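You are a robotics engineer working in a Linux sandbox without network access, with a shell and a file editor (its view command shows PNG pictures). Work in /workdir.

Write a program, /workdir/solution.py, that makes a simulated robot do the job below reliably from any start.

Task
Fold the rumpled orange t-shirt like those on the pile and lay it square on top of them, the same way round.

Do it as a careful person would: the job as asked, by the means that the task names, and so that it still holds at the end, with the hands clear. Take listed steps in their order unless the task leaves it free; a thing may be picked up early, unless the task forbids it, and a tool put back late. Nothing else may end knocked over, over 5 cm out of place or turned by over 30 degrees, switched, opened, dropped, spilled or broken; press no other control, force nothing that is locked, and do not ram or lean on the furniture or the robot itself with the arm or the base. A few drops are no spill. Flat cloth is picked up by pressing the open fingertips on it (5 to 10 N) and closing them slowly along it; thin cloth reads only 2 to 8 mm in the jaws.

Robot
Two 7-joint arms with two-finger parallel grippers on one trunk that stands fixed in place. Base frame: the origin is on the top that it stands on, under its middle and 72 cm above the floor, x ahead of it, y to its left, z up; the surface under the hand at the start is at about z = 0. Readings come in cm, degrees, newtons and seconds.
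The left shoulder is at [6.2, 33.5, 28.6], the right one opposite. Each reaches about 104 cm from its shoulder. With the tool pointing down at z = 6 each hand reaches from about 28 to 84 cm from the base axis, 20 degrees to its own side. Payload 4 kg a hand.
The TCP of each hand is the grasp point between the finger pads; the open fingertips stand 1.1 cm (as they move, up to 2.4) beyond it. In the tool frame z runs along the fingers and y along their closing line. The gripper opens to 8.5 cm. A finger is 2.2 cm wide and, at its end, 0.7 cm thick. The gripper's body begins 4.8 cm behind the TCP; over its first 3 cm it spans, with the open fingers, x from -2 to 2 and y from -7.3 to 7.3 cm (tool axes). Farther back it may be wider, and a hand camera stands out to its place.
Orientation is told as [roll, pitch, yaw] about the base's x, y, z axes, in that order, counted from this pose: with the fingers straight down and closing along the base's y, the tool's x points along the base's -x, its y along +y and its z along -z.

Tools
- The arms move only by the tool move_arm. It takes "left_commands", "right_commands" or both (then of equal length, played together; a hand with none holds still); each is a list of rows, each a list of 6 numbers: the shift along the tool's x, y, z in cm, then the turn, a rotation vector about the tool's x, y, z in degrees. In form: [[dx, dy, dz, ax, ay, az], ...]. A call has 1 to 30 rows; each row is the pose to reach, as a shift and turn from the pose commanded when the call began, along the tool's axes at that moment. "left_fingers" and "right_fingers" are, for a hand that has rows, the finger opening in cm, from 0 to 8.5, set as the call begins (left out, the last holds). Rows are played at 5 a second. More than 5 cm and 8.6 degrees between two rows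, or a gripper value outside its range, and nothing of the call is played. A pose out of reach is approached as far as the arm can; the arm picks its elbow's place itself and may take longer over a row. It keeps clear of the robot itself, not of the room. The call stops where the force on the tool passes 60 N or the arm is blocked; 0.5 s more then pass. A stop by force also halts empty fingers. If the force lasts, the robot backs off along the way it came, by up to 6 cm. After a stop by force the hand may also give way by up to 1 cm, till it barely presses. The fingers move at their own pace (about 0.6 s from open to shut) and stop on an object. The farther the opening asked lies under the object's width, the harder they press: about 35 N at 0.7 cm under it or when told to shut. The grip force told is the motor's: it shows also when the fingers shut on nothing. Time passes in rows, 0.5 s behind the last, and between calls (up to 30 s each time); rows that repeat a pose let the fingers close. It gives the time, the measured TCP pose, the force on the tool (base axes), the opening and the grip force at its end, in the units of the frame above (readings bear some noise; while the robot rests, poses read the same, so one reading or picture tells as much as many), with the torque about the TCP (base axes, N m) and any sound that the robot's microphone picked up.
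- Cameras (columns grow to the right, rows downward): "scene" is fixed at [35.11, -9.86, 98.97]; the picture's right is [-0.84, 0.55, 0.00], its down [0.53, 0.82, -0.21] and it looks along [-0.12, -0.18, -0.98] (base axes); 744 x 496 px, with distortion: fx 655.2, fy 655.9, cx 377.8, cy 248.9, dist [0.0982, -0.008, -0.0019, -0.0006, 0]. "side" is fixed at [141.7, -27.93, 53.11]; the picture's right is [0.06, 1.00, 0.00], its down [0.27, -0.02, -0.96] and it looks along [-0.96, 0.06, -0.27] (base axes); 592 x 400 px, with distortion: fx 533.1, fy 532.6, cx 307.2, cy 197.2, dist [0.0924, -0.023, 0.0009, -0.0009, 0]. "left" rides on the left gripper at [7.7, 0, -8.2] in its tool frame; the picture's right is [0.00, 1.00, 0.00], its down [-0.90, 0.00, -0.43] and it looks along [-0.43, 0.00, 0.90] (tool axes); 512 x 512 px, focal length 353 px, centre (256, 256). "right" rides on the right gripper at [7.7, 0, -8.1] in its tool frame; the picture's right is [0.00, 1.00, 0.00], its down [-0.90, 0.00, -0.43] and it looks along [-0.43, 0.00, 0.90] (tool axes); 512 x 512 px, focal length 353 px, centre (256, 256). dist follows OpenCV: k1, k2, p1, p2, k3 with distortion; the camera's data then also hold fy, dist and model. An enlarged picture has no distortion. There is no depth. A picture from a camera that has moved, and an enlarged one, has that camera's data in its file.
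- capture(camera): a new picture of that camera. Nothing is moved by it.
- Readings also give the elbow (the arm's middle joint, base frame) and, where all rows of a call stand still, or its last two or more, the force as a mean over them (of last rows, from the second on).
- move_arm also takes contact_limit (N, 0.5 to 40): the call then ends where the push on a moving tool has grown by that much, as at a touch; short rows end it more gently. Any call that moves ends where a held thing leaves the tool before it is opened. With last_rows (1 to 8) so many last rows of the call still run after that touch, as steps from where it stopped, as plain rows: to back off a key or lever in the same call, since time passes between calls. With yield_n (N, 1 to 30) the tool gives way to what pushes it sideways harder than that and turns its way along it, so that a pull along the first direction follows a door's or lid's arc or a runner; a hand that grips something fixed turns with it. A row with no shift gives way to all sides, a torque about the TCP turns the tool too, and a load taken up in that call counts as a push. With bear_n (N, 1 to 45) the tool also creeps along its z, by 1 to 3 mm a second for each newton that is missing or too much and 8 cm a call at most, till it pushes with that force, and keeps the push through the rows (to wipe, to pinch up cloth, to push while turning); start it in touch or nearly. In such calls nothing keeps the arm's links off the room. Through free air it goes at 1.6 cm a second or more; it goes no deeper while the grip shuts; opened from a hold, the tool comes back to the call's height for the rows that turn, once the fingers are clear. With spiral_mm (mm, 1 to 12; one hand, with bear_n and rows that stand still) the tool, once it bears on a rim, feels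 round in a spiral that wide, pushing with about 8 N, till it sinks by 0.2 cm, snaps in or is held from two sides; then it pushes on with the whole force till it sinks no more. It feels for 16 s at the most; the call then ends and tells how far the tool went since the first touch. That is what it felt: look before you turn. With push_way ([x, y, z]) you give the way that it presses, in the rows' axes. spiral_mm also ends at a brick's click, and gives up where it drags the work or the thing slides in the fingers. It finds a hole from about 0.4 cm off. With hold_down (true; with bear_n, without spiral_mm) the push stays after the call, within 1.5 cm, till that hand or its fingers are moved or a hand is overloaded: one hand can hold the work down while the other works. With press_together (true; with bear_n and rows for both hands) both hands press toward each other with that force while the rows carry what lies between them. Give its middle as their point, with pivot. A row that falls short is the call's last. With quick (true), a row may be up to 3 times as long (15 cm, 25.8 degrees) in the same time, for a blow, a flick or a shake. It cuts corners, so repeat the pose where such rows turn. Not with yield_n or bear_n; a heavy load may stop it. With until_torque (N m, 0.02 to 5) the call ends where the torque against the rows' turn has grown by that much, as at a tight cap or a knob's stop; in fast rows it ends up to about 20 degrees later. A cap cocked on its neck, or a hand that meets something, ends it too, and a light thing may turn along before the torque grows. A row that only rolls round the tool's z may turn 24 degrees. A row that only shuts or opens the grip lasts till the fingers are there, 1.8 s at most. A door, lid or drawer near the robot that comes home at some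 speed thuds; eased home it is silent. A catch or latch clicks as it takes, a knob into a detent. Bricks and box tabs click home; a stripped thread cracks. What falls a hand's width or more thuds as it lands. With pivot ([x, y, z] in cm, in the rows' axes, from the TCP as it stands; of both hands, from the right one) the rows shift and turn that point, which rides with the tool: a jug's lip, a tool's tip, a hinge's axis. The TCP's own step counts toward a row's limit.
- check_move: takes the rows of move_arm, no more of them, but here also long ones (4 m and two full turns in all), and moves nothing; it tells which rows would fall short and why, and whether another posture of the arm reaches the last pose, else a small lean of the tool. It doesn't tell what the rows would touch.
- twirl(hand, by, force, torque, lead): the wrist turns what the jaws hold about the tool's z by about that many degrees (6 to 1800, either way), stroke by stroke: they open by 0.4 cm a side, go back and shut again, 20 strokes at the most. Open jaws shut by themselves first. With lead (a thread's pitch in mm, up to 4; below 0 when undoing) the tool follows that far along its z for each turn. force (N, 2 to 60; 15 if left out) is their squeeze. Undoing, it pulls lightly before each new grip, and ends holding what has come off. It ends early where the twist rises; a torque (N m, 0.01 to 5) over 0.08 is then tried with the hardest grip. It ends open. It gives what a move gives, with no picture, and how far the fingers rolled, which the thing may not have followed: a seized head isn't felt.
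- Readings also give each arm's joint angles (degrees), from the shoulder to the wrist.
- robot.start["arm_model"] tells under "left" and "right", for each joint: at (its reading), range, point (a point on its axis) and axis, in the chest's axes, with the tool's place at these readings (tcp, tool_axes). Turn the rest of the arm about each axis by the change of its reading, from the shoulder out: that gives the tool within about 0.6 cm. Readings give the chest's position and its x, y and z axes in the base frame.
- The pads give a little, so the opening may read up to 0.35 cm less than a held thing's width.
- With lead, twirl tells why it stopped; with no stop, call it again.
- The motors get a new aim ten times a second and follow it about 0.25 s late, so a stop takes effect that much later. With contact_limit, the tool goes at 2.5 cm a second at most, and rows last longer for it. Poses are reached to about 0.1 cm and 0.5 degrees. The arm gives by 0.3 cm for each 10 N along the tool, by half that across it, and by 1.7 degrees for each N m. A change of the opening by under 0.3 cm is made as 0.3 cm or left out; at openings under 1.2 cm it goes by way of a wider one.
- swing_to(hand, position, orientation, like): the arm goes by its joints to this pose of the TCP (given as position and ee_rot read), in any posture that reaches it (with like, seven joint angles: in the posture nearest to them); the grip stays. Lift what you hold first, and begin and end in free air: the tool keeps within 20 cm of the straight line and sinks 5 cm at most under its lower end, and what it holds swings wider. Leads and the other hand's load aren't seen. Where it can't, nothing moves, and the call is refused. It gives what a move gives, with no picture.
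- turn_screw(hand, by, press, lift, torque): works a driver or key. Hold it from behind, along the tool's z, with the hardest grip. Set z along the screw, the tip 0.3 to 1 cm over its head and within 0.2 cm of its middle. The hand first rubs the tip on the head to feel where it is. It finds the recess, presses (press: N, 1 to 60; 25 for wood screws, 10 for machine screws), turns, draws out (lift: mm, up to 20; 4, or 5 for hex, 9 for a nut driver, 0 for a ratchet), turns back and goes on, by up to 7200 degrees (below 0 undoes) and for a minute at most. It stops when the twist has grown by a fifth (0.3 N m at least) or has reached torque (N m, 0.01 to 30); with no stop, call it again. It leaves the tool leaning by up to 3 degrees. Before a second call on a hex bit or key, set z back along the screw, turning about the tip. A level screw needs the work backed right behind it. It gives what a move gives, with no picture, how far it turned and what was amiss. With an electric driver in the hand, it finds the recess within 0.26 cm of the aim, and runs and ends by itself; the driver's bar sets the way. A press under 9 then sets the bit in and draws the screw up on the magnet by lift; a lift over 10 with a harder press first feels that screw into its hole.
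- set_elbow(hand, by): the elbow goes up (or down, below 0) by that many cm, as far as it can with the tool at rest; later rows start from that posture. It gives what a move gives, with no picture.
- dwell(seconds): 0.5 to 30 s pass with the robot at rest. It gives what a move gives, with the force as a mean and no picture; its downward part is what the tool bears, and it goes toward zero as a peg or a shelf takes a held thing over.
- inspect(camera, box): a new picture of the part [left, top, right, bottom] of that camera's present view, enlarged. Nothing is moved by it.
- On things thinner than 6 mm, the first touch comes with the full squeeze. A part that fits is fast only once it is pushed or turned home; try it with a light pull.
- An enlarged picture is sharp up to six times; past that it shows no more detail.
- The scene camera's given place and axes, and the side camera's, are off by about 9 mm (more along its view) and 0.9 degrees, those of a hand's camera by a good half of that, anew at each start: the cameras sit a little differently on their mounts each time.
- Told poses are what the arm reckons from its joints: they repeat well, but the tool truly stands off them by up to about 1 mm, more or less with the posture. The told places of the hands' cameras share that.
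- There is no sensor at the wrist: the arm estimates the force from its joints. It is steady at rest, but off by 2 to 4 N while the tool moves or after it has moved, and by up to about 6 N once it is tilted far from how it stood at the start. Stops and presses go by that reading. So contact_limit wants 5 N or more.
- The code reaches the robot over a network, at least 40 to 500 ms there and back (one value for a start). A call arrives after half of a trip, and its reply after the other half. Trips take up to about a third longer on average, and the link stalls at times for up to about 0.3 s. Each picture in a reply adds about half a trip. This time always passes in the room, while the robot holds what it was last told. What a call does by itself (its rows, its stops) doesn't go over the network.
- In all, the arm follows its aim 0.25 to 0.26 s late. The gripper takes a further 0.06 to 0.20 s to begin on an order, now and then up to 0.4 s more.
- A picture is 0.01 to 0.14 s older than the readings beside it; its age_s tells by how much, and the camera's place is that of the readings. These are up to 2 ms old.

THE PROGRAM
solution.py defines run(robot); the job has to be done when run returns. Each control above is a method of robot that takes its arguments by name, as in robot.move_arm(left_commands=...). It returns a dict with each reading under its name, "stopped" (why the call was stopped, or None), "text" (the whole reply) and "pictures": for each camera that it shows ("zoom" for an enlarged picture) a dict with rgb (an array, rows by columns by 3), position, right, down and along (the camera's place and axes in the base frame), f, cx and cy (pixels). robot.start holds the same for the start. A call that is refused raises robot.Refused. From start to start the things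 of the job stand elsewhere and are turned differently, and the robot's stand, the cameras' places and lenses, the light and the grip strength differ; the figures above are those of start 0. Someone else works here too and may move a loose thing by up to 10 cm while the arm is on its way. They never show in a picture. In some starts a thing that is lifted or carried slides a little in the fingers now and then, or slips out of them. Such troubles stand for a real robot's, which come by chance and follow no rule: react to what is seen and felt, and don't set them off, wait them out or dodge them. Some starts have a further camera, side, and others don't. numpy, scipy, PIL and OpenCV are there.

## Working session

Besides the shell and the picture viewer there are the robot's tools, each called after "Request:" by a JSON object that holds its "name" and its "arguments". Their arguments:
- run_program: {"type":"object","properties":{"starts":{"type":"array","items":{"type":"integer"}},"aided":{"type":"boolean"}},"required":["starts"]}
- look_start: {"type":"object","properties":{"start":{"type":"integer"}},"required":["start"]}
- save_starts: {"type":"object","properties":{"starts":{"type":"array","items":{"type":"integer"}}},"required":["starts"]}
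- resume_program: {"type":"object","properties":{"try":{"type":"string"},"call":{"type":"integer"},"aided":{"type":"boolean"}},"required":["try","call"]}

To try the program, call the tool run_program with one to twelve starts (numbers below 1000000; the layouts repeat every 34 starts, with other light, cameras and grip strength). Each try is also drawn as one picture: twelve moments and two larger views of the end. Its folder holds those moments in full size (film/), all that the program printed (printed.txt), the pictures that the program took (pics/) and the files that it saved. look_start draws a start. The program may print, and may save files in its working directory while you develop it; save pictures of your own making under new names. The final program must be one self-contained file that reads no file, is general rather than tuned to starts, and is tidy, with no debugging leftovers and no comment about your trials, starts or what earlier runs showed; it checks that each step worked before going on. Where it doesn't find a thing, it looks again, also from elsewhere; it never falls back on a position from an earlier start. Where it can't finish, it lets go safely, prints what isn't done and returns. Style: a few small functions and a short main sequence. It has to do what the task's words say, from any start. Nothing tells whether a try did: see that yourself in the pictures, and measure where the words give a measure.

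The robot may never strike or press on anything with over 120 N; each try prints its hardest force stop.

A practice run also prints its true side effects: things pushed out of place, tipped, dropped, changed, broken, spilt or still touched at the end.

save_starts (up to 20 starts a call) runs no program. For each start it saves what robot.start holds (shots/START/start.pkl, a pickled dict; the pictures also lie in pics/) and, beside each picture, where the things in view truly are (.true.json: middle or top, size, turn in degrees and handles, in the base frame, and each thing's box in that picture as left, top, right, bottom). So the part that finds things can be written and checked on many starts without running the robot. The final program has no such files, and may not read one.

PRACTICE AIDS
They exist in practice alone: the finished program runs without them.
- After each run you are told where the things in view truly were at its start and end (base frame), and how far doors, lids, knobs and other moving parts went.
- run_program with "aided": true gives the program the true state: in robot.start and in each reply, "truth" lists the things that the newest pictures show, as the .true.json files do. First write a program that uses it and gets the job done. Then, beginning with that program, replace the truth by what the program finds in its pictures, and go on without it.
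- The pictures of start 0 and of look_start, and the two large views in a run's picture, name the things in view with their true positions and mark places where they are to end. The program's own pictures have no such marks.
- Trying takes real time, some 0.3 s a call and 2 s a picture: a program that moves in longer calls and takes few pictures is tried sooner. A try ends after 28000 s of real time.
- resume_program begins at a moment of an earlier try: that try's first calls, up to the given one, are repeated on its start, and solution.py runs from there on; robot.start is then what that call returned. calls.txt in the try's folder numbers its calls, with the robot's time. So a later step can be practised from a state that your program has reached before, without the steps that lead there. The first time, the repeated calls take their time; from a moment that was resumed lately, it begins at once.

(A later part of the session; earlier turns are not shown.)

```bash
cd /workdir && cat final.py
```

```text
"""Fold the rumpled orange t-shirt like those on the pile and lay it on top of them.

The robot looks, tells from the picture how far the job has got, and takes the next step:
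spread the shirt, turn it print up, tuck each side under, then halve it onto the pile.
Lengths are in cm and angles in degrees, in the base frame.
"""
import cv2
import numpy as np
from numpy.linalg import norm
from scipy.optimize import least_squares
from scipy.spatial.transform import Rotation

SIDE = {"left": 1, "right": -1}
OTHER = {"left": "right", "right": "left"}
SHOULDER = {hand: np.array([6.0, 33.0 * side, 28.6]) for hand, side in SIDE.items()}
PARKED = {"left": [30, 62, 42, 230], "right": [30, -64, 42, 128]}
FINGERS_DOWN = np.diag([-1.0, 1.0, -1.0])
UPPER_ARM, FOREARM, WRIST_TO_TCP = 31.4, 42.1, 31.0
CAMERA_TILT = 25.5
LAYER = 0.17            # what one layer of cloth reads in the jaws
BODY_WIDTH, COLLAR_WIDTH = 33.0, 11.3
FLARE_HEM, FLARE_SHOULDER = 2.2, 0.8    # how much narrower than the pile the strip is folded, as it spreads later
PINCH_MARGIN = 2.5      # from the edge of the cloth to the middle of a pinch
CELL, PLAN_CORNER, PLAN_SHAPE = 0.2, np.array([-5.0, -70.0]), (400, 650)
WAIST_MARGIN = 4.0      # the same at the waist, where the pinch has to hold the tucked side
MAX_STEPS = 24


class Trouble(Exception):
    """A step did not work; the job goes on from what the next picture shows."""


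# ---------------------------------------------------------------- geometry

def heading(vector):
    return np.degrees(np.arctan2(vector[1], vector[0]))


def direction(angle):
    return np.array([np.cos(np.radians(angle)), np.sin(np.radians(angle))])


def wrap(angle, period=360):
    return (angle + period / 2) % period - period / 2


class Frame:
    """Axes on the table: u along the given heading, v a quarter turn to the left of it."""

    def __init__(self, origin, angle):
        self.origin, self.angle = np.array(origin[:2], float), angle
        self.axes = np.array([direction(angle), direction(angle + 90)])

    def at(self, u, v):
        return self.origin + np.array([u, v]) @ self.axes

    def local(self, points):
        return (points - self.origin) @ self.axes.T


# A hand's pose is [x, y, z, yaw, lean_x, lean_y]; the lean says where the fingers point off plumb.

def leaning(lean):
    return Rotation.from_rotvec([lean[1], -lean[0], 0], degrees=True).as_matrix()


def tool_axes(pose):
    return leaning(pose[4:]) @ Rotation.from_euler("z", pose[3], degrees=True).as_matrix() @ FINGERS_DOWN


def natural_yaw(hand, place):
    """The yaw at which the wrist is in the middle of its range."""
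    return 180 + heading(place[:2] - SHOULDER[hand][:2])


def reachable(hand, pose, lean_way=None):
    """The pose with the least further lean that the arm's joints allow."""
    pose = np.r_[pose, 0, 0][:6].astype(float)
    outward = -direction(natural_yaw(hand, pose))
    extra = np.arange(-70, 70, 0.25)
    leans = pose[4:] + extra[:, None] * (outward if lean_way is None else lean_way)
    tilt = np.radians(norm(leans, axis=1)) + 1e-9
    fingers = np.c_[leans * (np.sin(tilt) / np.degrees(tilt))[:, None], -np.cos(tilt)]
    wrist = pose[:3] - WRIST_TO_TCP * fingers - SHOULDER[hand]
    radius, reach = norm(wrist[:, :2], axis=1), norm(wrist, axis=1)
    cosine = (reach ** 2 + UPPER_ARM ** 2 - FOREARM ** 2) / (2 * reach * UPPER_ARM)
    slope = np.arctan2(wrist[:, 2], radius) - np.arccos(np.clip(cosine, -1, 1))
    forearm = np.c_[wrist[:, :2] * (np.cos(slope) / radius)[:, None], np.sin(slope)]
    bend = np.degrees(np.arccos(np.clip((forearm * fingers).sum(1), -1, 1)))
    excess = np.maximum(0, [reach - 70, 26.5 - reach, bend - 108, 12 - wrist[:, :2] @ outward]).sum(0)
    pose[4:] = leans[np.argmin(30 * excess + np.abs(extra))]
    return pose


def raised(pose, by):
    return pose + [0, 0, by, 0, 0, 0]


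# ---------------------------------------------------------------- pictures

def to_cm(cells):
    return np.asarray(cells, float)[..., ::-1] * CELL + PLAN_CORNER


def to_cells(points):
    return (np.asarray(points, float) - PLAN_CORNER)[..., ::-1] / CELL


def filled(outline):
    mask = np.zeros(PLAN_SHAPE, np.uint8)
    return cv2.fillPoly(mask, [np.round(to_cells(outline)).astype(np.int32)], 1)


def hull(points):
    return cv2.convexHull(points.astype(np.float32))[:, 0]


def points_of(mask):
    return to_cm(np.argwhere(mask)[:, ::-1])


def disc(radius):
    size = 2 * round(radius / CELL) + 1
    return cv2.getStructuringElement(cv2.MORPH_ELLIPSE, (size, size))


def project(picture, points):
    ray = points - picture["position"]
    depth = np.maximum(ray @ picture["along"], 1e-3)
    return np.stack([picture["cx"] + picture["f"] * (ray @ picture["right"]) / depth,
                     picture["cy"] + picture["f"] * (ray @ picture["down"]) / depth], -1)


class Plan:
    """A picture redrawn as a true-to-scale plan of the level z."""

    def __init__(self, picture, z=0.4):
        self.camera, self.z = np.array(picture["position"]), z
        ground = to_cm(np.dstack(np.indices(PLAN_SHAPE)[::-1]))
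        pixels = project(picture, np.dstack([ground, np.full(PLAN_SHAPE, z)])) - 0.5
        rgb = cv2.remap(picture["rgb"], pixels.astype(np.float32), None, cv2.INTER_LINEAR)
        self.rgb = cv2.GaussianBlur(rgb, (0, 0), 0.8).astype(float)
        red, green, blue = np.moveaxis(self.rgb, 2, 0)
        sunlit = (red > 200) & (red > 1.17 * green) & (green - blue < red - green)
        self.cloth = (sunlit | (red > 1.5 * green + 3) & (red > 1.8 * blue)).astype(np.uint8)

    def outlines(self, without=None):
        """Outlines of the orange things, largest first, leaving out the given pile."""
        mask = self.cloth.copy()
        if without:
            corners = np.array([[*xy, z] for xy in without.corners(1.5) for z in (0, without.top)])
            rays = corners - self.camera
            seen = self.camera[:2] + rays[:, :2] * (self.z - self.camera[2]) / rays[:, 2:]
            mask[filled(hull(seen)) > 0] = 0
        mask = cv2.morphologyEx(cv2.morphologyEx(mask, cv2.MORPH_CLOSE, disc(0.4)), cv2.MORPH_OPEN, disc(0.4))
        found = cv2.findContours(mask, cv2.RETR_EXTERNAL, cv2.CHAIN_APPROX_NONE)[0]
        found = sorted(found, key=cv2.contourArea, reverse=True)
        return [to_cm(contour[:, 0]) for contour in found if cv2.contourArea(contour) * CELL ** 2 > 30]

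    def print_in(self, outline):
        """Points of the white print inside an outline; None where it does not show."""
        inside = cv2.erode(filled(outline), disc(0.6)) > 0
        red, green, blue = np.moveaxis(self.rgb, 2, 0)
        white = points_of(inside & (red < 1.4 * green) & (blue > 1.7 * np.median(blue[inside])))
        if len(white) * CELL ** 2 < 20:
            return None
        return white[norm(white - np.median(white, axis=0), axis=1) < 11]


def extent(values):
    low, high = np.percentile(values, [1, 99], axis=0)
    return (low + high) / 2, high - low


class Pile(Frame):
    """The pile: origin in its middle, u toward the collar."""

    def __init__(self, origin, angle, size, top):
        super().__init__(origin, angle)
        self.size, self.top = size, top

    def corners(self, margin):
        u, v = self.size / 2 + margin
        return [self.at(u, v), self.at(u, -v), self.at(-u, -v), self.at(-u, v)]


def pile_in(picture, top):
    """The pile is the orange thing that is oblong and has the print on it."""
    plan = Plan(picture, top - 1)
    for outline in map(hull, plan.outlines()):
        middle, sides, angle = cv2.minAreaRect(outline)
        printed = plan.print_in(outline)
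        oblong = cv2.contourArea(outline) > 0.9 * np.prod(sides) and 18 < min(sides) and max(sides) < 28
        if oblong and printed is not None:
            angle += 90 * round((heading(middle - printed.mean(0)) - angle) / 90)
            return Pile(middle, angle % 360, np.ptp(Frame(middle, angle).local(outline), axis=0), top)
    return None


def table_edge(picture, y):
    """The x at which the colour of the table top ends."""
    column = int(to_cells([0, y])[0])
    strip = Plan(picture, 0).rgb[:, column - 40:column + 40]
    green = np.median(strip[..., 1] / (strip[..., 0] + strip[..., 2] + 1), axis=1)
    rows = np.arange(int(to_cells([38, 0])[1]), PLAN_SHAPE[0] - 8)
    drop = np.minimum(green[rows - 4], green[rows - 7]) - np.maximum(green[rows + 4], green[rows + 7])
    drop[green[rows + 7] < 0.4] = 0
    return to_cm([0, rows[drop >= 0.8 * drop.max()].mean()])[0]


def pinch_spot(outline, tip):
    """A place just inside the cloth's tip, and the heading from the tip to it."""
    near = points_of(filled(outline))
    inward = heading(near[norm(near - tip, axis=1) < 5].mean(0) - tip)
    return tip + PINCH_MARGIN * direction(inward), inward


def collar_in(frame, outline, about):
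    """The v, near the given one, of the notch between the two points of the collar."""
    u, v = frame.local(outline).T

    def top(at):
        return u[abs(v - at) < 0.4].max(initial=0)

    def fit(at):
        points = at + np.array([-0.5, 0.5]) * COLLAR_WIDTH
        return sum(min(top(point) - top(point + aside), 1.5) for point in points for aside in (-2, 2))

    return max(about + np.arange(-5, 5, 0.2), key=fit)


class Spread(Frame):
    """A shirt lying with its collar to the right: origin at its near hem corner, u along its side."""

    def __init__(self, plan, outline):
        super().__init__(outline[np.argmin(outline @ [1, -1])], -90)
        self.body, self.flat, self.smooth = points_of(filled(outline)), False, False
        for _ in range(2):
            u, v = self.local(outline).T
            side, hem = (u > 4) & (u < 24) & (abs(v) < 7), (v > 4) & (v < 16) & (abs(u) < 5)
            if min(side.sum(), hem.sum()) < 20:
                return
            slope, offset = np.polyfit(u[side], v[side], 1)
            super().__init__(self.at(np.median(u[hem]), offset), self.angle + np.degrees(np.arctan(slope)))
        self.width = np.median([np.ptp(self.chord(self.at(at, 0), self.angle + 90)) for at in range(8, 36, 2)])
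        self.length = np.median([np.ptp(self.chord(self.at(0, at), self.angle)) for at in range(4, 16)])
        self.waver = max(np.std(v[side]), np.std(u[hem]))
        self.flat = self.waver < 1 and 41 < self.length < 50
        printed = plan.print_in(outline)
        self.print_at, self.print_size = (np.array([0, 16]), np.zeros(2)) if printed is None else extent(self.local(printed))
        self.collar = collar_in(self, outline, self.print_at[1])
        self.smooth = (self.waver < 0.6 and 44.5 < self.length < 50 and 29.3 < self.print_at[0] < 33.5
                       and self.print_size.min() > 11.5)

    def chord(self, point, angle):
        """How far the cloth reaches back and forth from the point along the heading."""
        u, v = Frame(point, angle).local(self.body).T
        return (u[abs(v) < 0.6].min(), u[abs(v) < 0.6].max()) if (abs(v) < 0.6).any() else (0, 0)

    def near_side_to_collar(self):
        """How far the cloth reaches from the middle of the collar toward the robot, at the shoulder."""
        return -self.chord(self.at(39, self.collar), self.angle + 90)[0]

    def line_spots(self, at_hem, at_shoulder):
        """The pinches at both ends of a line down the shirt, given by its v at the hem and the shoulder."""
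        line = Frame(self.at(2, at_hem), heading(self.at(42, at_shoulder) - self.at(2, at_hem)))
        hem, shoulder = self.chord(line.origin, line.angle)
        return {"left": (line.at(hem + PINCH_MARGIN, 0), line.angle),
                "right": (line.at(shoulder - PINCH_MARGIN, 0), line.angle)}


# ---------------------------------------------------------------- arms

class Arms:
    """Both arms, moved by poses in the base frame."""

    def __init__(self, robot):
        self.robot, self.pose, self.holding = robot, {}, set()
        self.lens_shift = {hand: np.zeros(2) for hand in SIDE}
        self.read(robot.start)

    def read(self, reply):
        self.reply = reply
        for hand in SIDE:
            axes = Rotation.from_euler("xyz", reply[hand + "_ee_rot"], degrees=True).as_matrix() @ FINGERS_DOWN
            lean = direction(heading(axes[:, 2])) * np.degrees(np.arccos(np.clip(-axes[2, 2], -1, 1)))
            place = np.array(reply[hand + "_position"])
            yaw, natural = heading((leaning(lean).T @ axes @ FINGERS_DOWN)[:, 0]), natural_yaw(hand, place)
            self.pose[hand] = np.r_[place, natural + wrap(yaw - natural), lean]

    def layers(self, hand):
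        return self.reply[hand + "_width"] / LAYER

    def span(self):
        return norm(self.pose["left"][:3] - self.pose["right"][:3])

    def rows_along(self, paths):
        """Poses in steps that move_arm accepts, as an array [row, hand, pose]."""
        stops = np.array([[self.pose[hand]] + [np.r_[pose, 0, 0][:6] for pose in path]
                          for hand, path in paths.items()]).swapaxes(0, 1)
        rows = [stops[0]]
        for begin, end in zip(stops, stops[1:]):
            for count in range(int(norm((end - begin)[:, :3], axis=1).max() / 4.5) + 1, 90):
                leg = [[reachable(hand, pose) for hand, pose in zip(paths, poses)]
                       for poses in np.linspace(begin, end, count + 1)[1:]]
                steps = np.diff([rows[-1]] + leg, axis=0)
                if norm(steps[..., :3], axis=2).max() <= 4.7 and norm(steps[..., 3:], axis=2).max() <= 8:
                    break
            rows += leg
        return np.array(rows[1:])

    def move(self, paths, opening=None, rest=0, **options):
        """Take each hand through its list of poses, then rest there for some rows."""
        rows = self.rows_along(paths)
        rows = np.concatenate([rows] + [rows[-1:]] * rest)
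        while len(rows):
            turned = np.cumsum(norm(np.diff(rows[:30, :, 3:], axis=0), axis=2).max(1))
            part, rows = np.split(rows, [1 + np.searchsorted(turned, 160)])
            for hand, poses in zip(paths, part.swapaxes(0, 1)):
                axes = tool_axes(self.pose[hand])
                options[hand + "_commands"] = [
                    np.r_[(pose - self.pose[hand])[:3] @ axes,
                          Rotation.from_matrix(axes.T @ tool_axes(pose)).as_rotvec(degrees=True)].tolist()
                    for pose in poses]
                if opening is not None:
                    options[hand + "_fingers"] = opening
            try:
                self.read(self.robot.move_arm(**options))
            except self.robot.Refused as refusal:
                raise Trouble(f"a move was refused: {refusal}")
            missed = max(norm((self.pose[hand] - pose)[:3]) for hand, pose in zip(paths, part[-1]))
            self.check(missed > 3 and "bear_n" not in options)

    def check(self, fell_short=False):
        empty = {hand for hand in self.holding if self.layers(hand) < 0.6}
        self.holding -= empty
        if empty:
< truncated lines 339-385 >
...n them, the height,
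        the heading from right to left, their distance, and how much higher the right one is."""
        was = heading(self.pose["left"] - self.pose["right"])
        paths = {hand: [] for hand in SIDE}
        for middle, z, angle, span, rise in way:
            turn, half = wrap(angle - was), direction(angle) * np.sqrt(span ** 2 - rise ** 2) / 2
            for hand, side in SIDE.items():
                yaw, lean = self.pose[hand][3], self.pose[hand][4:]
                paths[hand].append(np.r_[middle + side * half, z + rise * (side < 0), yaw + turn,
                                         norm(lean) * direction(heading(lean) + turn)])
        self.move(paths, **options)

    def tension(self):
        """The force with which the cloth draws the hands together."""
        pull = np.subtract(self.reply["right_ft_force"], self.reply["left_ft_force"])[:2] / 2
        return pull @ direction(heading(self.pose["left"] - self.pose["right"]))

    def lift_taut(self):
        """Lift what both hands hold and stretch it till it pulls back; gives their distance."""
        left, right = self.pose["left"], self.pose["right"]
        span = norm((left - right)[:2]) + max(abs(left[2] - right[2]) - 11, 0)
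        for _ in range(10):
            self.carry([((left + right)[:2] / 2, 24, heading(left - right), span, 0)], rest=2)
            tension = self.tension()
            if tension > 4:
                break
            span += 2.5 if tension < 2.3 else 1.2
        return self.span() - max(tension - 4, 0) / 2

    def let_go(self, hands, opening=3.5):
        self.holding -= set(hands)
        self.move({hand: [self.pose[hand]] for hand in hands}, opening, rest=2)
        self.move({hand: [raised(self.pose[hand], 12)] for hand in hands})


# ---------------------------------------------------------------- finding things

class Bench:
    """What has been measured of the work place: the pile and the table's front edge."""

    def __init__(self, arms):
        self.arms = arms
        for place in ([36, 10], [36, 35], [36, -15], [50, 20]):
            first = arms.look("left", place)
            self.pile = pile_in(first, top=4.0)
            if self.pile:
                break
        else:
            raise Trouble("no pile of folded shirts in view")
        self.edge = table_edge(first, self.pile.origin[1] - 25)
        self.calibrate()

    def calibrate(self):
        """Sight the pile from three poses to get its height and the aiming error of the left camera."""
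        middle, top = self.pile.origin, self.pile.top
        pictures = [self.arms.look("left", middle + [0, aside], yaw=yaw)
                    for aside, yaw in ((-18, 110), (0, 100), (0, 260))]
        column, row = to_cells(middle).astype(int)
        patches = [Plan(picture, top).rgb[row - 48:row + 48, column - 48:column + 48, 2] for picture in pictures]
        window = cv2.createHanningWindow((96, 96), cv2.CV_64F)
        shifts = [cv2.phaseCorrelate(patches[1].copy(), patch.copy(), window)[0] for patch in patches]
        pixels = [project(picture, np.r_[middle + CELL * np.array(shift[::-1]), top])
                  for picture, shift in zip(pictures, shifts)]
        fit = least_squares(lambda x: np.ravel([project(picture, x[:3]) + x[3:] - pixel
                                                for picture, pixel in zip(pictures, pixels)]), [*middle, top, 0, 0])
        if norm(fit.fun) < 4:
            self.pile.top, self.arms.lens_shift["left"] = fit.x[2], fit.x[3:]

    def find_pile(self):
        """Measure the pile afresh from above; it may have been moved."""
        found = pile_in(self.arms.look("left", self.pile.origin), self.pile.top)
        if found and abs(found.size - self.pile.size).max() < 1.5:
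            self.pile = found

    @property
    def middle(self):
        """The middle of the free stretch beside the pile."""
        return np.array([min(35, self.edge - 15), self.pile.origin[1] - 38.5])

    @property
    def strip_widths(self):
        """The widths at hem and shoulders to which the sides are tucked."""
        return self.pile.size[1] - FLARE_HEM, self.pile.size[1] - FLARE_SHOULDER

    def find_shirt(self):
        """The plan and the outline of the shirt, seen from about above it."""
        for offset in ([2, 4], [2, -18], [2, 26]):
            place = self.middle + offset
            for _ in range(2):
                plan = Plan(self.arms.look("left", place))
                outlines = plan.outlines(without=self.pile)
                if not outlines or norm(outlines[0].mean(0) - place) < 16:
                    break
                place = np.clip(outlines[0].mean(0), [28, -35], [50, 40])
            if outlines:
                return plan, outlines[0]
        return None, None


# ---------------------------------------------------------------- spreading

def best_tip(outline):
    """The point that juts out most, which is likely a sleeve or a corner of the hem."""
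    mask = filled(outline)
    core = cv2.morphologyEx(mask, cv2.MORPH_OPEN, disc(4))
    column, row = np.round(to_cells(outline)).astype(int).T
    jut = np.minimum(cv2.distanceTransform(1 - core, cv2.DIST_L2, 5)[row, column] * CELL, 20)
    middle = points_of(mask).mean(0)
    crowded = np.min([norm(outline - post, axis=1) for post in ([0, 0], [6, 33], [6, -33])], axis=0) < 13
    return outline[np.argmax(jut + 0.3 * norm(outline - middle, axis=1) - 100 * crowded)]


def pinch_tip(arms, hand, outline, tip):
    """Pinch a tip of the shirt with one hand; close to its shoulder the hand has to face outward."""
    place, ridge = pinch_spot(outline, tip)
    if norm(place - SHOULDER[hand][:2]) < 24:
        ridge = natural_yaw(hand, place)
    arms.move({OTHER[hand]: [PARKED[OTHER[hand]]]})
    arms.pinch({hand: (place, ridge)}, opening=4)


def trail(arms, bench, hand):
    """Let the shirt hang from one hand, then draw it out along the table."""
    x, y, yaw = bench.middle[0], bench.pile.origin[1], 180 - 90 * SIDE[hand]
    begin, end = (max(y - 64, -32), y) if hand == "left" else (min(y, 24), y - 66)
    ways = [[(0.15, 60), (0, 60)], [(0.6, 46), (1, 28)]]
    lift, draw = ([[x, begin + (end - begin) * part, z, yaw] for part, z in way] for way in ways)
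    arms.move({hand: [raised(arms.pose[hand], 20)] + lift}, rest=4)
    arms.move({hand: draw})


def pinch_far_end(arms, bench, hand):
    """With the hand that is free, take the end of the shirt that trails farthest behind the other."""
    head, behind = arms.pose[OTHER[hand]][:2], np.array([0, SIDE[hand]])
    outlines = Plan(arms.look(hand, head + 35 * behind, height=44)).outlines(without=bench.pile)
    end = outlines[0][np.argmax(outlines[0] @ behind)] if outlines else head
    if not 17 < (end - head) @ behind < 58:
        raise Trouble("the trailing end of the shirt is not in view")
    arms.pinch({hand: (pinch_spot(outlines[0], end)[0], heading(head - end))}, opening=4)


def lay_outward(arms, y, span, height, x_end):
    """Let the shirt hang from both hands near the robot and lay it down away from it."""
    way = [(28, height), (17, height - 8), (19, height - 16), (x_end - 5, 8), (x_end, 4)]
    arms.carry([(np.array([x, y]), z, 90, span, 0) for x, z in way])


def lay_flat(arms, bench):
    """Holding a hem corner and the shoulder above it, lay the shirt flat beside the pile."""
    lay_outward(arms, bench.middle[1], arms.lift_taut(), 46, max(52, bench.edge - 3))
    arms.let_go(SIDE)


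def hangs_by_hem_and_sleeve(line, outline, span):
    """Held by a hem corner on the left and the opposite sleeve, the shirt shows its other sleeve."""
    u, v = line.local(outline).T
    at_sleeve, at_collar = (-v[abs(u - span * part) < 1].min(initial=0) for part in (0.4, 0.8))
    return span > 48 and at_sleeve > 20 and 8 < at_collar < at_sleeve - 3.5


def spread(arms, bench, outline):
    """From any state of the shirt to the shirt lying flat."""
    tip = best_tip(outline)
    hand = "right" if tip[1] < 25 else "left"
    for _ in range(4):
        pinch_tip(arms, hand, outline, tip)
        trail(arms, bench, hand)
        pinch_far_end(arms, bench, OTHER[hand])
        span = arms.lift_taut()
        y = bench.middle[1] + 26 - span / 2
        lay_outward(arms, y, span, 42, min(bench.edge, 53))
        line = Frame(arms.pose["left"], -90)
        arms.let_go(["right"], opening=5)
        outlines = Plan(arms.look("right", [33, y])).outlines(without=bench.pile)
        if not outlines:
            raise Trouble("the shirt is not in view")
        outline = outlines[0]
        u, v = line.local(outline).T
        if hangs_by_hem_and_sleeve(line, outline, span):
            cuff = np.argmin(v + 0.5 * u)
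            miss = abs(norm(outline - outline[cuff], axis=1) - 13.5) + 100 * (u < u[cuff] + 6) + 100 * (v > v[cuff] + 8)
            place = pinch_spot(outline, outline[np.argmin(miss)])[0]
            arms.pinch({"right": (place, heading(place - line.origin))}, opening=4.5)
            return lay_flat(arms, bench)
        arms.let_go(["left"], opening=5)
        corner = np.argmin(v + 0.15 * u)
        hand, tip = ("right" if u[corner] > span / 2 else "left"), outline[corner]
    raise Trouble("the shirt does not fall open")


def turn_over(arms, bench, shirt):
    """Take the shirt by its near side and lay it down again, the other face up."""
    at_shoulder = shirt.collar - min(shirt.near_side_to_collar() - PINCH_MARGIN, 14)
    arms.pinch(shirt.line_spots(PINCH_MARGIN, at_shoulder), opening=4)
    lay_flat(arms, bench)


# ---------------------------------------------------------------- folding

def tuck_near_side(arms, bench, shirt):
    """Lift the shirt by its near fold line and lay it back with the flap beneath."""
    at_hem, at_shoulder = bench.strip_widths
    arms.pinch(shirt.line_spots((BODY_WIDTH - at_hem) / 2, shirt.collar - at_shoulder / 2))
    span, edge, x_end = arms.span(), bench.edge, min(bench.edge - 23, 30)
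    way = [(34, 14, 1), (50, 41, 2), (edge + 5, 30, 2), (edge + 5, 9, 2), (edge - 2, 4.5, 2),
           (x_end + 4, 4, 2), (x_end, 3.2, 0.6)]
    arms.carry([(np.array([x, bench.middle[1]]), z, 90, span + stretch, 0) for x, z, stretch in way])
    arms.let_go(SIDE, opening=3)


def tuck_far_side(arms, bench, shirt):
    """Raise the far fold line until its flap hangs, and lay it back with the flap beneath."""
    at_hem, at_shoulder = bench.strip_widths
    excess = shirt.near_side_to_collar() - at_shoulder / 2
    arms.pinch(shirt.line_spots(at_hem, shirt.collar + (at_shoulder - excess) / 2))
    left, right = arms.pose["left"], arms.pose["right"]
    span, line = arms.span(), Frame((left + right) / 2, heading(left - right))
    way = [(4, 7, 1, 2), (15, 12, 1.5, 8), (17, 10, 1.5, 9), (6, 4.5, 1.5, 1), (0, 3.2, 0.6, 0)]
    arms.carry([(line.at(0, v), z, line.angle, span + stretch, rise) for v, z, stretch, rise in way])
    arms.let_go(SIDE, opening=3)


def halve_onto_pile(arms, bench, shirt):
    """Lift the strip by its waist and lay it on the pile, the collar half uppermost."""
    pile = bench.pile
    waist = min(shirt.length / 2 - 0.5, shirt.length - pile.size[0] - 0.7)
    near, far = shirt.chord(shirt.at(waist, 0), shirt.angle + 90)
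    arms.pinch({"left": (shirt.at(waist, near + WAIST_MARGIN), shirt.angle + 90),
                "right": (shirt.at(waist, far - WAIST_MARGIN), shirt.angle + 90)}, opening=7, splay=17)
    span, here = arms.span() + 0.5, shirt.at(waist, (near + far) / 2)
    begin, end = shirt.angle - 90, pile.angle - 90
    above, fold = pile.at(11, 0), 2.9 - pile.size[0] / 2
    swing = [(here + (above - here) * part + [4 * np.sin(np.pi * part), 0], 31, begin + wrap(end - begin) * part, span, 0)
             for part in np.linspace(0, 1, 4)]
    lay = [(pile.at(u, 0), pile.top + z, end, span, 0) for u, z in ((11, 22), (2, 17), (-6, 8), (fold, 4))]
    arms.carry(swing + lay)
    arms.let_go(SIDE, opening=3)


def lies_square(arms, bench):
    """Whether the top of the pile shows the whole print in the middle, with nothing standing out."""
    pile = bench.pile
    plan = Plan(arms.look("left", pile.origin), pile.top + 2)
    outline = hull(min(plan.outlines(), key=lambda found: norm(found.mean(0) - pile.origin)))
    printed = plan.print_in(outline)
    if printed is None:
        return False
    (along, across), size = extent(pile.local(printed))
    overhang = np.abs(pile.local(outline)).max(0) - pile.size / 2
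    return abs(across) < 2 and -6 < along < -1 and size.min() > 11 and overhang.max() < 2.5


def take_off_pile(arms, bench):
    arms.pinch({"left": (bench.pile.origin, 0)}, opening=5, level=bench.pile.top + 1)
    put_down(arms, bench)


# ---------------------------------------------------------------- the job

def next_step(arms, bench):
    """Look at the shirt and take the step that it is ready for. Gives the outcome once there is one."""
    bench.find_pile()
    plan, outline = bench.find_shirt()
    if outline is None:
        if lies_square(arms, bench):
            return "Not done: the rumpled shirt is nowhere in view."
        return take_off_pile(arms, bench)
    shirt, width = Spread(plan, outline), np.mean(bench.strip_widths)
    if not shirt.smooth:
        if shirt.flat and shirt.width > 27:
            return turn_over(arms, bench, shirt)
        return spread(arms, bench, outline)
    if shirt.print_at[1] > width / 2 + 2.5:
        return tuck_near_side(arms, bench, shirt)
    if shirt.width > width + 2.5:
        return tuck_far_side(arms, bench, shirt)
    halve_onto_pile(arms, bench, shirt)
    if lies_square(arms, bench):
        return "The shirt lies folded on the pile."
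    return take_off_pile(arms, bench)


def put_down(arms, bench):
    """Lay what is still held in the middle of the free stretch, and clear the hands."""
    try:
        if arms.holding:
            hand = max(arms.holding)
            arms.let_go([OTHER[hand]], opening=5)
            arms.move({OTHER[hand]: [PARKED[OTHER[hand]]]})
            way = [[*bench.middle + [0, y * SIDE[hand]], z, 180] for y, z in ((-14, 56), (14, 10))]
            arms.move({hand: [raised(arms.pose[hand], 20)] + way})
        arms.let_go(SIDE, opening=5)
    except Trouble:
        arms.holding.clear()
        arms.read(arms.robot.move_arm(left_commands=[[0, 0, -2, 0, 0, 0]] * 4, left_fingers=5,
                                      right_commands=[[0, 0, -2, 0, 0, 0]] * 4, right_fingers=5))
        arms.home()


def run(robot):
    arms = Arms(robot)
    arms.home()
    try:
        bench = Bench(arms)
    except Trouble as trouble:
        print(f"Not done: {trouble}.")
        return
    for _ in range(MAX_STEPS):
        try:
            outcome = next_step(arms, bench)
            if outcome:
                print(outcome)
                return
        except Trouble as trouble:
            print(f"Trying again: {trouble}.")
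            put_down(arms, bench)
    print("Not done: the shirt does not lie neatly folded on the pile.")
```

```bash
cd /workdir && cat dev/foot.py && cat dev/build.sh && tail -5 solution.py
```

```text
# ======== dev only ========
import pickle, time, os, traceback
_LOG=open('log.txt','a',buffering=1)
np.set_printoptions(precision=1,suppress=True,linewidth=200)
def log(*a): print(*a,file=_LOG)
class _D: n=0; last=None; truth=None; calls=0; name=None; im=None; limit=380; stop_at_end=True
class _Stop(BaseException): pass
class _Spy:
    def __init__(s,r): s._r=r; s.Refused=r.Refused; s.start=r.start if 'left_position' in r.start else r.dwell(seconds=.5)
    def __getattr__(s,k):
        f=getattr(s._r,k)
        def g(**a):
            t0=time.time(); r=f(**a); _D.calls+=1
            if r.get('clock',0)>_D.limit: raise _Stop()
            if k=='capture':
                _D.truth=next((t for t in r.get('truth',[]) if t['name']=='orange t-shirt'),None)
                _D.pile=next((t for t in r.get('truth',[]) if t['name'].startswith('folded')),None)
            elif k in('move_arm','swing_to'):
                for h in SIDE:
                    if h+'_commands' in a or a.get('hand')==h:
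                        log('   ',_D.calls,h[0],np.array(r[h+'_position']),'F',r[h+'_ft_force'],'w',r[h+'_width'],'n',len(a.get(h+'_commands',[])),'t%.0f'%r['clock'],'r%.0f'%(time.time()-t0),np.array(r[h+'_joint angles']).astype(int),(r['stopped'] or '')[:80])
            return r
        return g
_look=Arms.look
def look(s,hand,place,height=58,yaw=None):
    pic=_look(s,hand,place,height,yaw); _D.n+=1; _D.name='v%02d'%_D.n; t=_D.truth
    pickle.dump((pic,t),open(_D.name+'.pkl','wb'))
    ground=to_cm(np.dstack(np.indices(PLAN_SHAPE)[::-1])); px=project(pic,np.dstack([ground,np.full(PLAN_SHAPE,.4)]))-.5
    im=cv2.remap(pic['rgb'],px.astype('f4'),None,cv2.INTER_LINEAR)[...,::-1].copy()
    if t:
        for k,c in enumerate(t['own_corners']+[t['neck']]):
            q=tuple(int(v) for v in to_cells(c[:2])); cv2.putText(im,'HHSSN'[k]+str(k),q,0,.45,(255,255,0),1); cv2.circle(im,q,2,(255,255,0),-1)
    log('LOOK',_D.name,'call',_D.calls,hand,np.array(place),height,t and (t['own_corners'],t['neck'],t['lies_open'],t['top_z']),_D.pile and (_D.pile['centre'],_D.pile['yaw']))
    _D.im=im; cv2.imwrite(_D.name+'.png',im); return pic
Arms.look=look
_pinch=Arms.pinch
def pinch(s,spots,*a,**k):
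    for h,(p,r) in spots.items():
        if _D.im is not None:
            cv2.line(_D.im,*[tuple(int(v) for v in to_cells(p+e*direction(r+90))) for e in(-1.5,1.5)],(255,0,0) if h=='left' else (0,255,0),2)
    if _D.im is not None: cv2.imwrite(_D.name+'.png',_D.im)
    try: _pinch(s,spots,*a,**k)
    finally: log('PINCH',{h:(np.round(p,1).tolist(),round(float(r)),s.reply[h+'_width']) for h,(p,r) in spots.items()},'span %.1f'%s.span())
Arms.pinch=pinch
_sp=Spread.__init__
def _spi(s,*a):
    _sp(s,*a); log('SPREAD',{k:np.round(np.array(v,float),1).tolist() for k,v in vars(s).items() if k not in('body','axes','chest') and v is not None})
Spread.__init__=_spi
def _wrap(name):
    f=globals()[name]
    def g(*a,**k):
        log('STEP',name,'call',_D.calls)
        try: r=f(*a,**k)
        except Trouble as e: log('TROUBLE',name,e); raise
        if r is not None: log('RESULT',name,r)
        return r
    globals()[name]=g
for _n in 'spread hangs_by_hem_and_sleeve lay_flat take_off_pile turn_over tuck_near_side tuck_far_side halve_onto_pile lies_square put_down'.split():
    if _n in globals(): _wrap(_n)
_te=Arms.tension
def _tei(s):
    t=_te(s); log('TENSION %.1f span %.1f'%(t,s.span()),s.reply['left_width'],s.reply['right_width']); return t
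Arms.tension=_tei
_fp=Bench.find_pile
def _fpi(s):
    _fp(s); p=s.pile; log('PILE',p.origin,'%.1f'%p.angle,p.size,'top %.2f'%p.top,'edge %.1f'%s.edge,'lens',s.arms.lens_shift['left'])
Bench.find_pile=_fpi
_run=run
_ls=lies_square
def lies_square(*a):
    r=_ls(*a)
    if _D.stop_at_end: raise _Stop()
    return r
def run(robot):
    try: _run(_Spy(robot))
    except _Stop: print('dev stop')
    except Exception: log(traceback.format_exc()); print(traceback.format_exc()[-600:])
#!/bin/sh
# build.sh [extra python lines]
cd /workdir; cat final.py dev/foot.py > solution.py; [ -n "$1" ] && printf '%s\n' "$1" >> solution.py; python3 -m py_compile solution.py
def run(robot):
    try: _run(_Spy(robot))
    except _Stop: print('dev stop')
    except Exception: log(traceback.format_exc()); print(traceback.format_exc()[-600:])
_D.limit=290
```

```bash
cd /workdir && sed -n 295,360p final.py
```

```text
        return norm(self.pose["left"][:3] - self.pose["right"][:3])

    def rows_along(self, paths):
        """Poses in steps that move_arm accepts, as an array [row, hand, pose]."""
        stops = np.array([[self.pose[hand]] + [np.r_[pose, 0, 0][:6] for pose in path]
                          for hand, path in paths.items()]).swapaxes(0, 1)
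        rows = [stops[0]]
        for begin, end in zip(stops, stops[1:]):
            for count in range(int(norm((end - begin)[:, :3], axis=1).max() / 4.5) + 1, 90):
                leg = [[reachable(hand, pose) for hand, pose in zip(paths, poses)]
                       for poses in np.linspace(begin, end, count + 1)[1:]]
                steps = np.diff([rows[-1]] + leg, axis=0)
                if norm(steps[..., :3], axis=2).max() <= 4.7 and norm(steps[..., 3:], axis=2).max() <= 8:
                    break
            rows += leg
        return np.array(rows[1:])

    def move(self, paths, opening=None, rest=0, **options):
        """Take each hand through its list of poses, then rest there for some rows."""
        rows = self.rows_along(paths)
        rows = np.concatenate([rows] + [rows[-1:]] * rest)
        while len(rows):
            turned = np.cumsum(norm(np.diff(rows[:30, :, 3:], axis=0), axis=2).max(1))
            part, rows = np.split(rows, [1 + np.searchsorted(turned, 160)])
            for hand, poses in zip(paths, part.swapaxes(0, 1)):
                axes = tool_axes(self.pose[hand])
                options[hand + "_commands"] = [
                    np.r_[(pose - self.pose[hand])[:3] @ axes,
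                          Rotation.from_matrix(axes.T @ tool_axes(pose)).as_rotvec(degrees=True)].tolist()
                    for pose in poses]
                if opening is not None:
                    options[hand + "_fingers"] = opening
            try:
                self.read(self.robot.move_arm(**options))
            except self.robot.Refused as refusal:
                raise Trouble(f"a move was refused: {refusal}")
            missed = max(norm((self.pose[hand] - pose)[:3]) for hand, pose in zip(paths, part[-1]))
            self.check(missed > 3 and "bear_n" not in options)

    def check(self, fell_short=False):
        empty = {hand for hand in self.holding if self.layers(hand) < 0.6}
        self.holding -= empty
        if empty:
            raise Trouble("no cloth in the " + " and ".join(sorted(empty)) + " hand")
        if self.reply["stopped"] or fell_short:
            raise Trouble(f"a move ended early: {self.reply['stopped'] or 'out of reach'}")

    def home(self):
        """Bring both empty hands to a posture with every joint well inside its range."""
        for hand in ("right", "left"):
            try:
                self.read(self.robot.swing_to(hand=hand, position=[45, 25 * SIDE[hand], 35],
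                                              orientation=[0, 0, 180], like=[10, 13, 0, 88, 0, 80, -12]))
            except self.robot.Refused:
                continue

    def look(self, hand, place, height=58, yaw=None):
        """A picture from straight above the place; an idle other hand is parked out of the way."""
        if not self.holding and max(abs(self.reply[arm + "_joint angles"][2]) for arm in SIDE) > 80:
            self.move({"left": [[42, 25, 40, 180]], "right": [[42, -25, 40, 180]]})
            self.home()
        yaw = natural_yaw(hand, np.array(place)) if yaw is None else yaw
        ahead = -direction(yaw)
        paths = {hand: [np.r_[place - 3.4 * ahead, height - 10.7, yaw, CAMERA_TILT * ahead]]}
        if not self.holding:
            paths[OTHER[hand]] = [PARKED[OTHER[hand]]]
```

Request:
{"name": "run_program", "arguments": {"starts": [0,1,5,9,16,20], "aided": true}}

```text
start 0: the program ran to its end; ended at 290 s after 102 calls; force stops 0; side effects: club tee is still touched; picture: runs/019_start0/film.png
truly, at the start (base frame, cm): orange t-shirt middle [26.2, -14.8, 3.3], its own corners (two of the hem, then the upper outer ends) [[27.3, -9.8, 3.5], [28.9, -11.7, 0.1], [26.7, -18.8, 0.1], [20.3, -4.3, 1.1]], the middle of its top edge [20.0, -16.1, 0.2], 17% lying open; folded orange t-shirt middle [37.0, 32.3, 3.1], turned 91.0 degrees
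truly, at the end (base frame, cm): orange t-shirt middle [36.1, -13.6, 5.7], its own corners (two of the hem, then the upper outer ends) [[39.6, 10.2, 0.8], [38.6, -18.5, 0.1], [34.6, -34.6, 26.4], [37.9, 5.7, 0.5]], the middle of its top edge [33.1, -21.2, 2.2], 25% lying open; folded orange t-shirt middle [36.2, 31.8, 1.0], turned 89.0 degrees; folded orange t-shirt middle [37.0, 32.3, 3.1], turned 91.0 degrees; thumb nut middle [27.5, 50.2, 1.2], turned -90.0 degrees
dev stop

start 1: the program ran to its end; ended at 292 s after 113 calls; force stops 0; side effects: none; picture: runs/019_start1/film.png
truly, at the start (base frame, cm): orange t-shirt middle [20.8, -14.1, 3.3], its own corners (two of the hem, then the upper outer ends) [[24.6, -10.6, 3.5], [24.8, -13.1, 0.1], [19.0, -17.7, 0.1], [21.8, -2.1, 1.1]], the middle of its top edge [14.9, -11.7, 0.2], 17% lying open
truly, at the end (base frame, cm): orange t-shirt middle [28.8, -16.3, 3.1], its own corners (two of the hem, then the upper outer ends) [[30.2, -17.0, 1.3], [33.0, -20.9, 0.2], [36.2, -11.8, 0.2], [38.5, -22.8, 1.6]], the middle of its top edge [22.9, -7.6, 3.1], 18% lying open
Trying again: the trailing end of the shirt is not in view.
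Trying again: the trailing end of the shirt is not in view.
dev stop

start 5: the program ran to its end; ended at 291 s after 111 calls; force stops 0; side effects: club tee is still touched; picture: runs/019_start5/film.png
truly, at the start (base frame, cm): orange t-shirt middle [29.7, -14.0, 3.3], its own corners (two of the hem, then the upper outer ends) [[32.2, -9.5, 3.5], [33.2, -11.8, 0.1], [29.0, -18.0, 0.1], [27.1, -2.3, 1.1]], the middle of its top edge [23.4, -13.4, 0.2], 18% lying open
truly, at the end (base frame, cm): orange t-shirt middle [34.7, -32.5, 8.7], its own corners (two of the hem, then the upper outer ends) [[37.4, -24.0, 0.2], [37.1, -8.9, 0.9], [28.9, -27.6, 2.4], [29.9, -36.1, 12.3]], the middle of its top edge [36.2, -39.4, 24.2], 19% lying open; folded orange t-shirt middle [31.2, 26.8, 1.0], turned 89.0 degrees; folded orange t-shirt middle [32.0, 27.3, 3.1], turned 91.0 degrees
dev stop

start 9: the program ran to its end; ended at 293 s after 102 calls; force stops 0; side effects: club tee is still touched; picture: runs/019_start9/film.png
truly, at the start (base frame, cm): orange t-shirt middle [29.5, -25.1, 3.3], its own corners (two of the hem, then the upper outer ends) [[31.9, -20.5, 3.5], [33.0, -22.8, 0.1], [29.0, -29.1, 0.1], [26.6, -13.4, 1.1]], the middle of its top edge [23.2, -24.7, 0.2], 17% lying open; folded orange t-shirt middle [37.0, 22.3, 3.1], turned 91.0 degrees
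truly, at the end (base frame, cm): orange t-shirt middle [42.5, -17.0, 16.0], its own corners (two of the hem, then the upper outer ends) [[45.1, -14.7, 8.1], [40.5, -13.9, 1.5], [38.9, -17.6, 0.1], [42.7, -20.5, 14.7]], the middle of its top edge [43.2, -14.9, 7.1], 11% lying open
Trying again: a move ended early: out of reach.
dev stop

start 16: the program ran to its end; ended at 154 s after 63 calls; force stops 0; side effects: club tee on the floor; picture: runs/019_start16/film.png
truly, at the start (base frame, cm): orange t-shirt middle [28.4, -14.8, 3.3], its own corners (two of the hem, then the upper outer ends) [[32.6, -11.8, 3.5], [32.5, -14.3, 0.1], [26.2, -18.1, 0.1], [31.0, -3.1, 1.1]], the middle of its top edge [22.9, -11.7, 0.2], 18% lying open
truly, at the end (base frame, cm): orange t-shirt middle [50.8, -18.9, -70.5], its own corners (two of the hem, then the upper outer ends) [[48.9, 3.8, -69.7], [44.7, -8.9, -71.8], [41.3, -30.7, -71.9], [71.2, -25.9, -71.9]], the middle of its top edge [47.5, -35.0, -71.4], 42% lying open; folded orange t-shirt middle [27.0, 32.3, 3.1], turned 91.0 degrees
dev stop

start 20: the program ran to its end; ended at 293 s after 123 calls; force stops 0; side effects: club tee is still touched; picture: runs/019_start20/film.png
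truly, at the start (base frame, cm): orange t-shirt middle [25.2, -29.5, 3.3], its own corners (two of the hem, then the upper outer ends) [[25.9, -24.5, 3.5], [27.7, -26.3, 0.1], [26.0, -33.5, 0.1], [18.5, -19.5, 1.1]], the middle of its top edge [19.1, -31.3, 0.2], 17% lying open; folded orange t-shirt middle [32.0, 17.3, 3.1], turned 91.0 degrees; folded orange t-shirt middle [31.2, 16.8, 1.0], turned 89.0 degrees
truly, at the end (base frame, cm): orange t-shirt middle [39.4, -23.2, 0.8], its own corners (two of the hem, then the upper outer ends) [[45.8, -0.7, 0.2], [33.2, -2.5, 0.4], [45.0, -33.1, 0.1], [37.7, -33.3, 0.6]], the middle of its top edge [40.6, -42.2, 0.2], 44% lying open; folded orange t-shirt middle [31.2, 16.8, 1.0], turned 89.0 degrees; folded orange t-shirt middle [32.0, 17.3, 3.1], turned 91.0 degrees
dev stop
```

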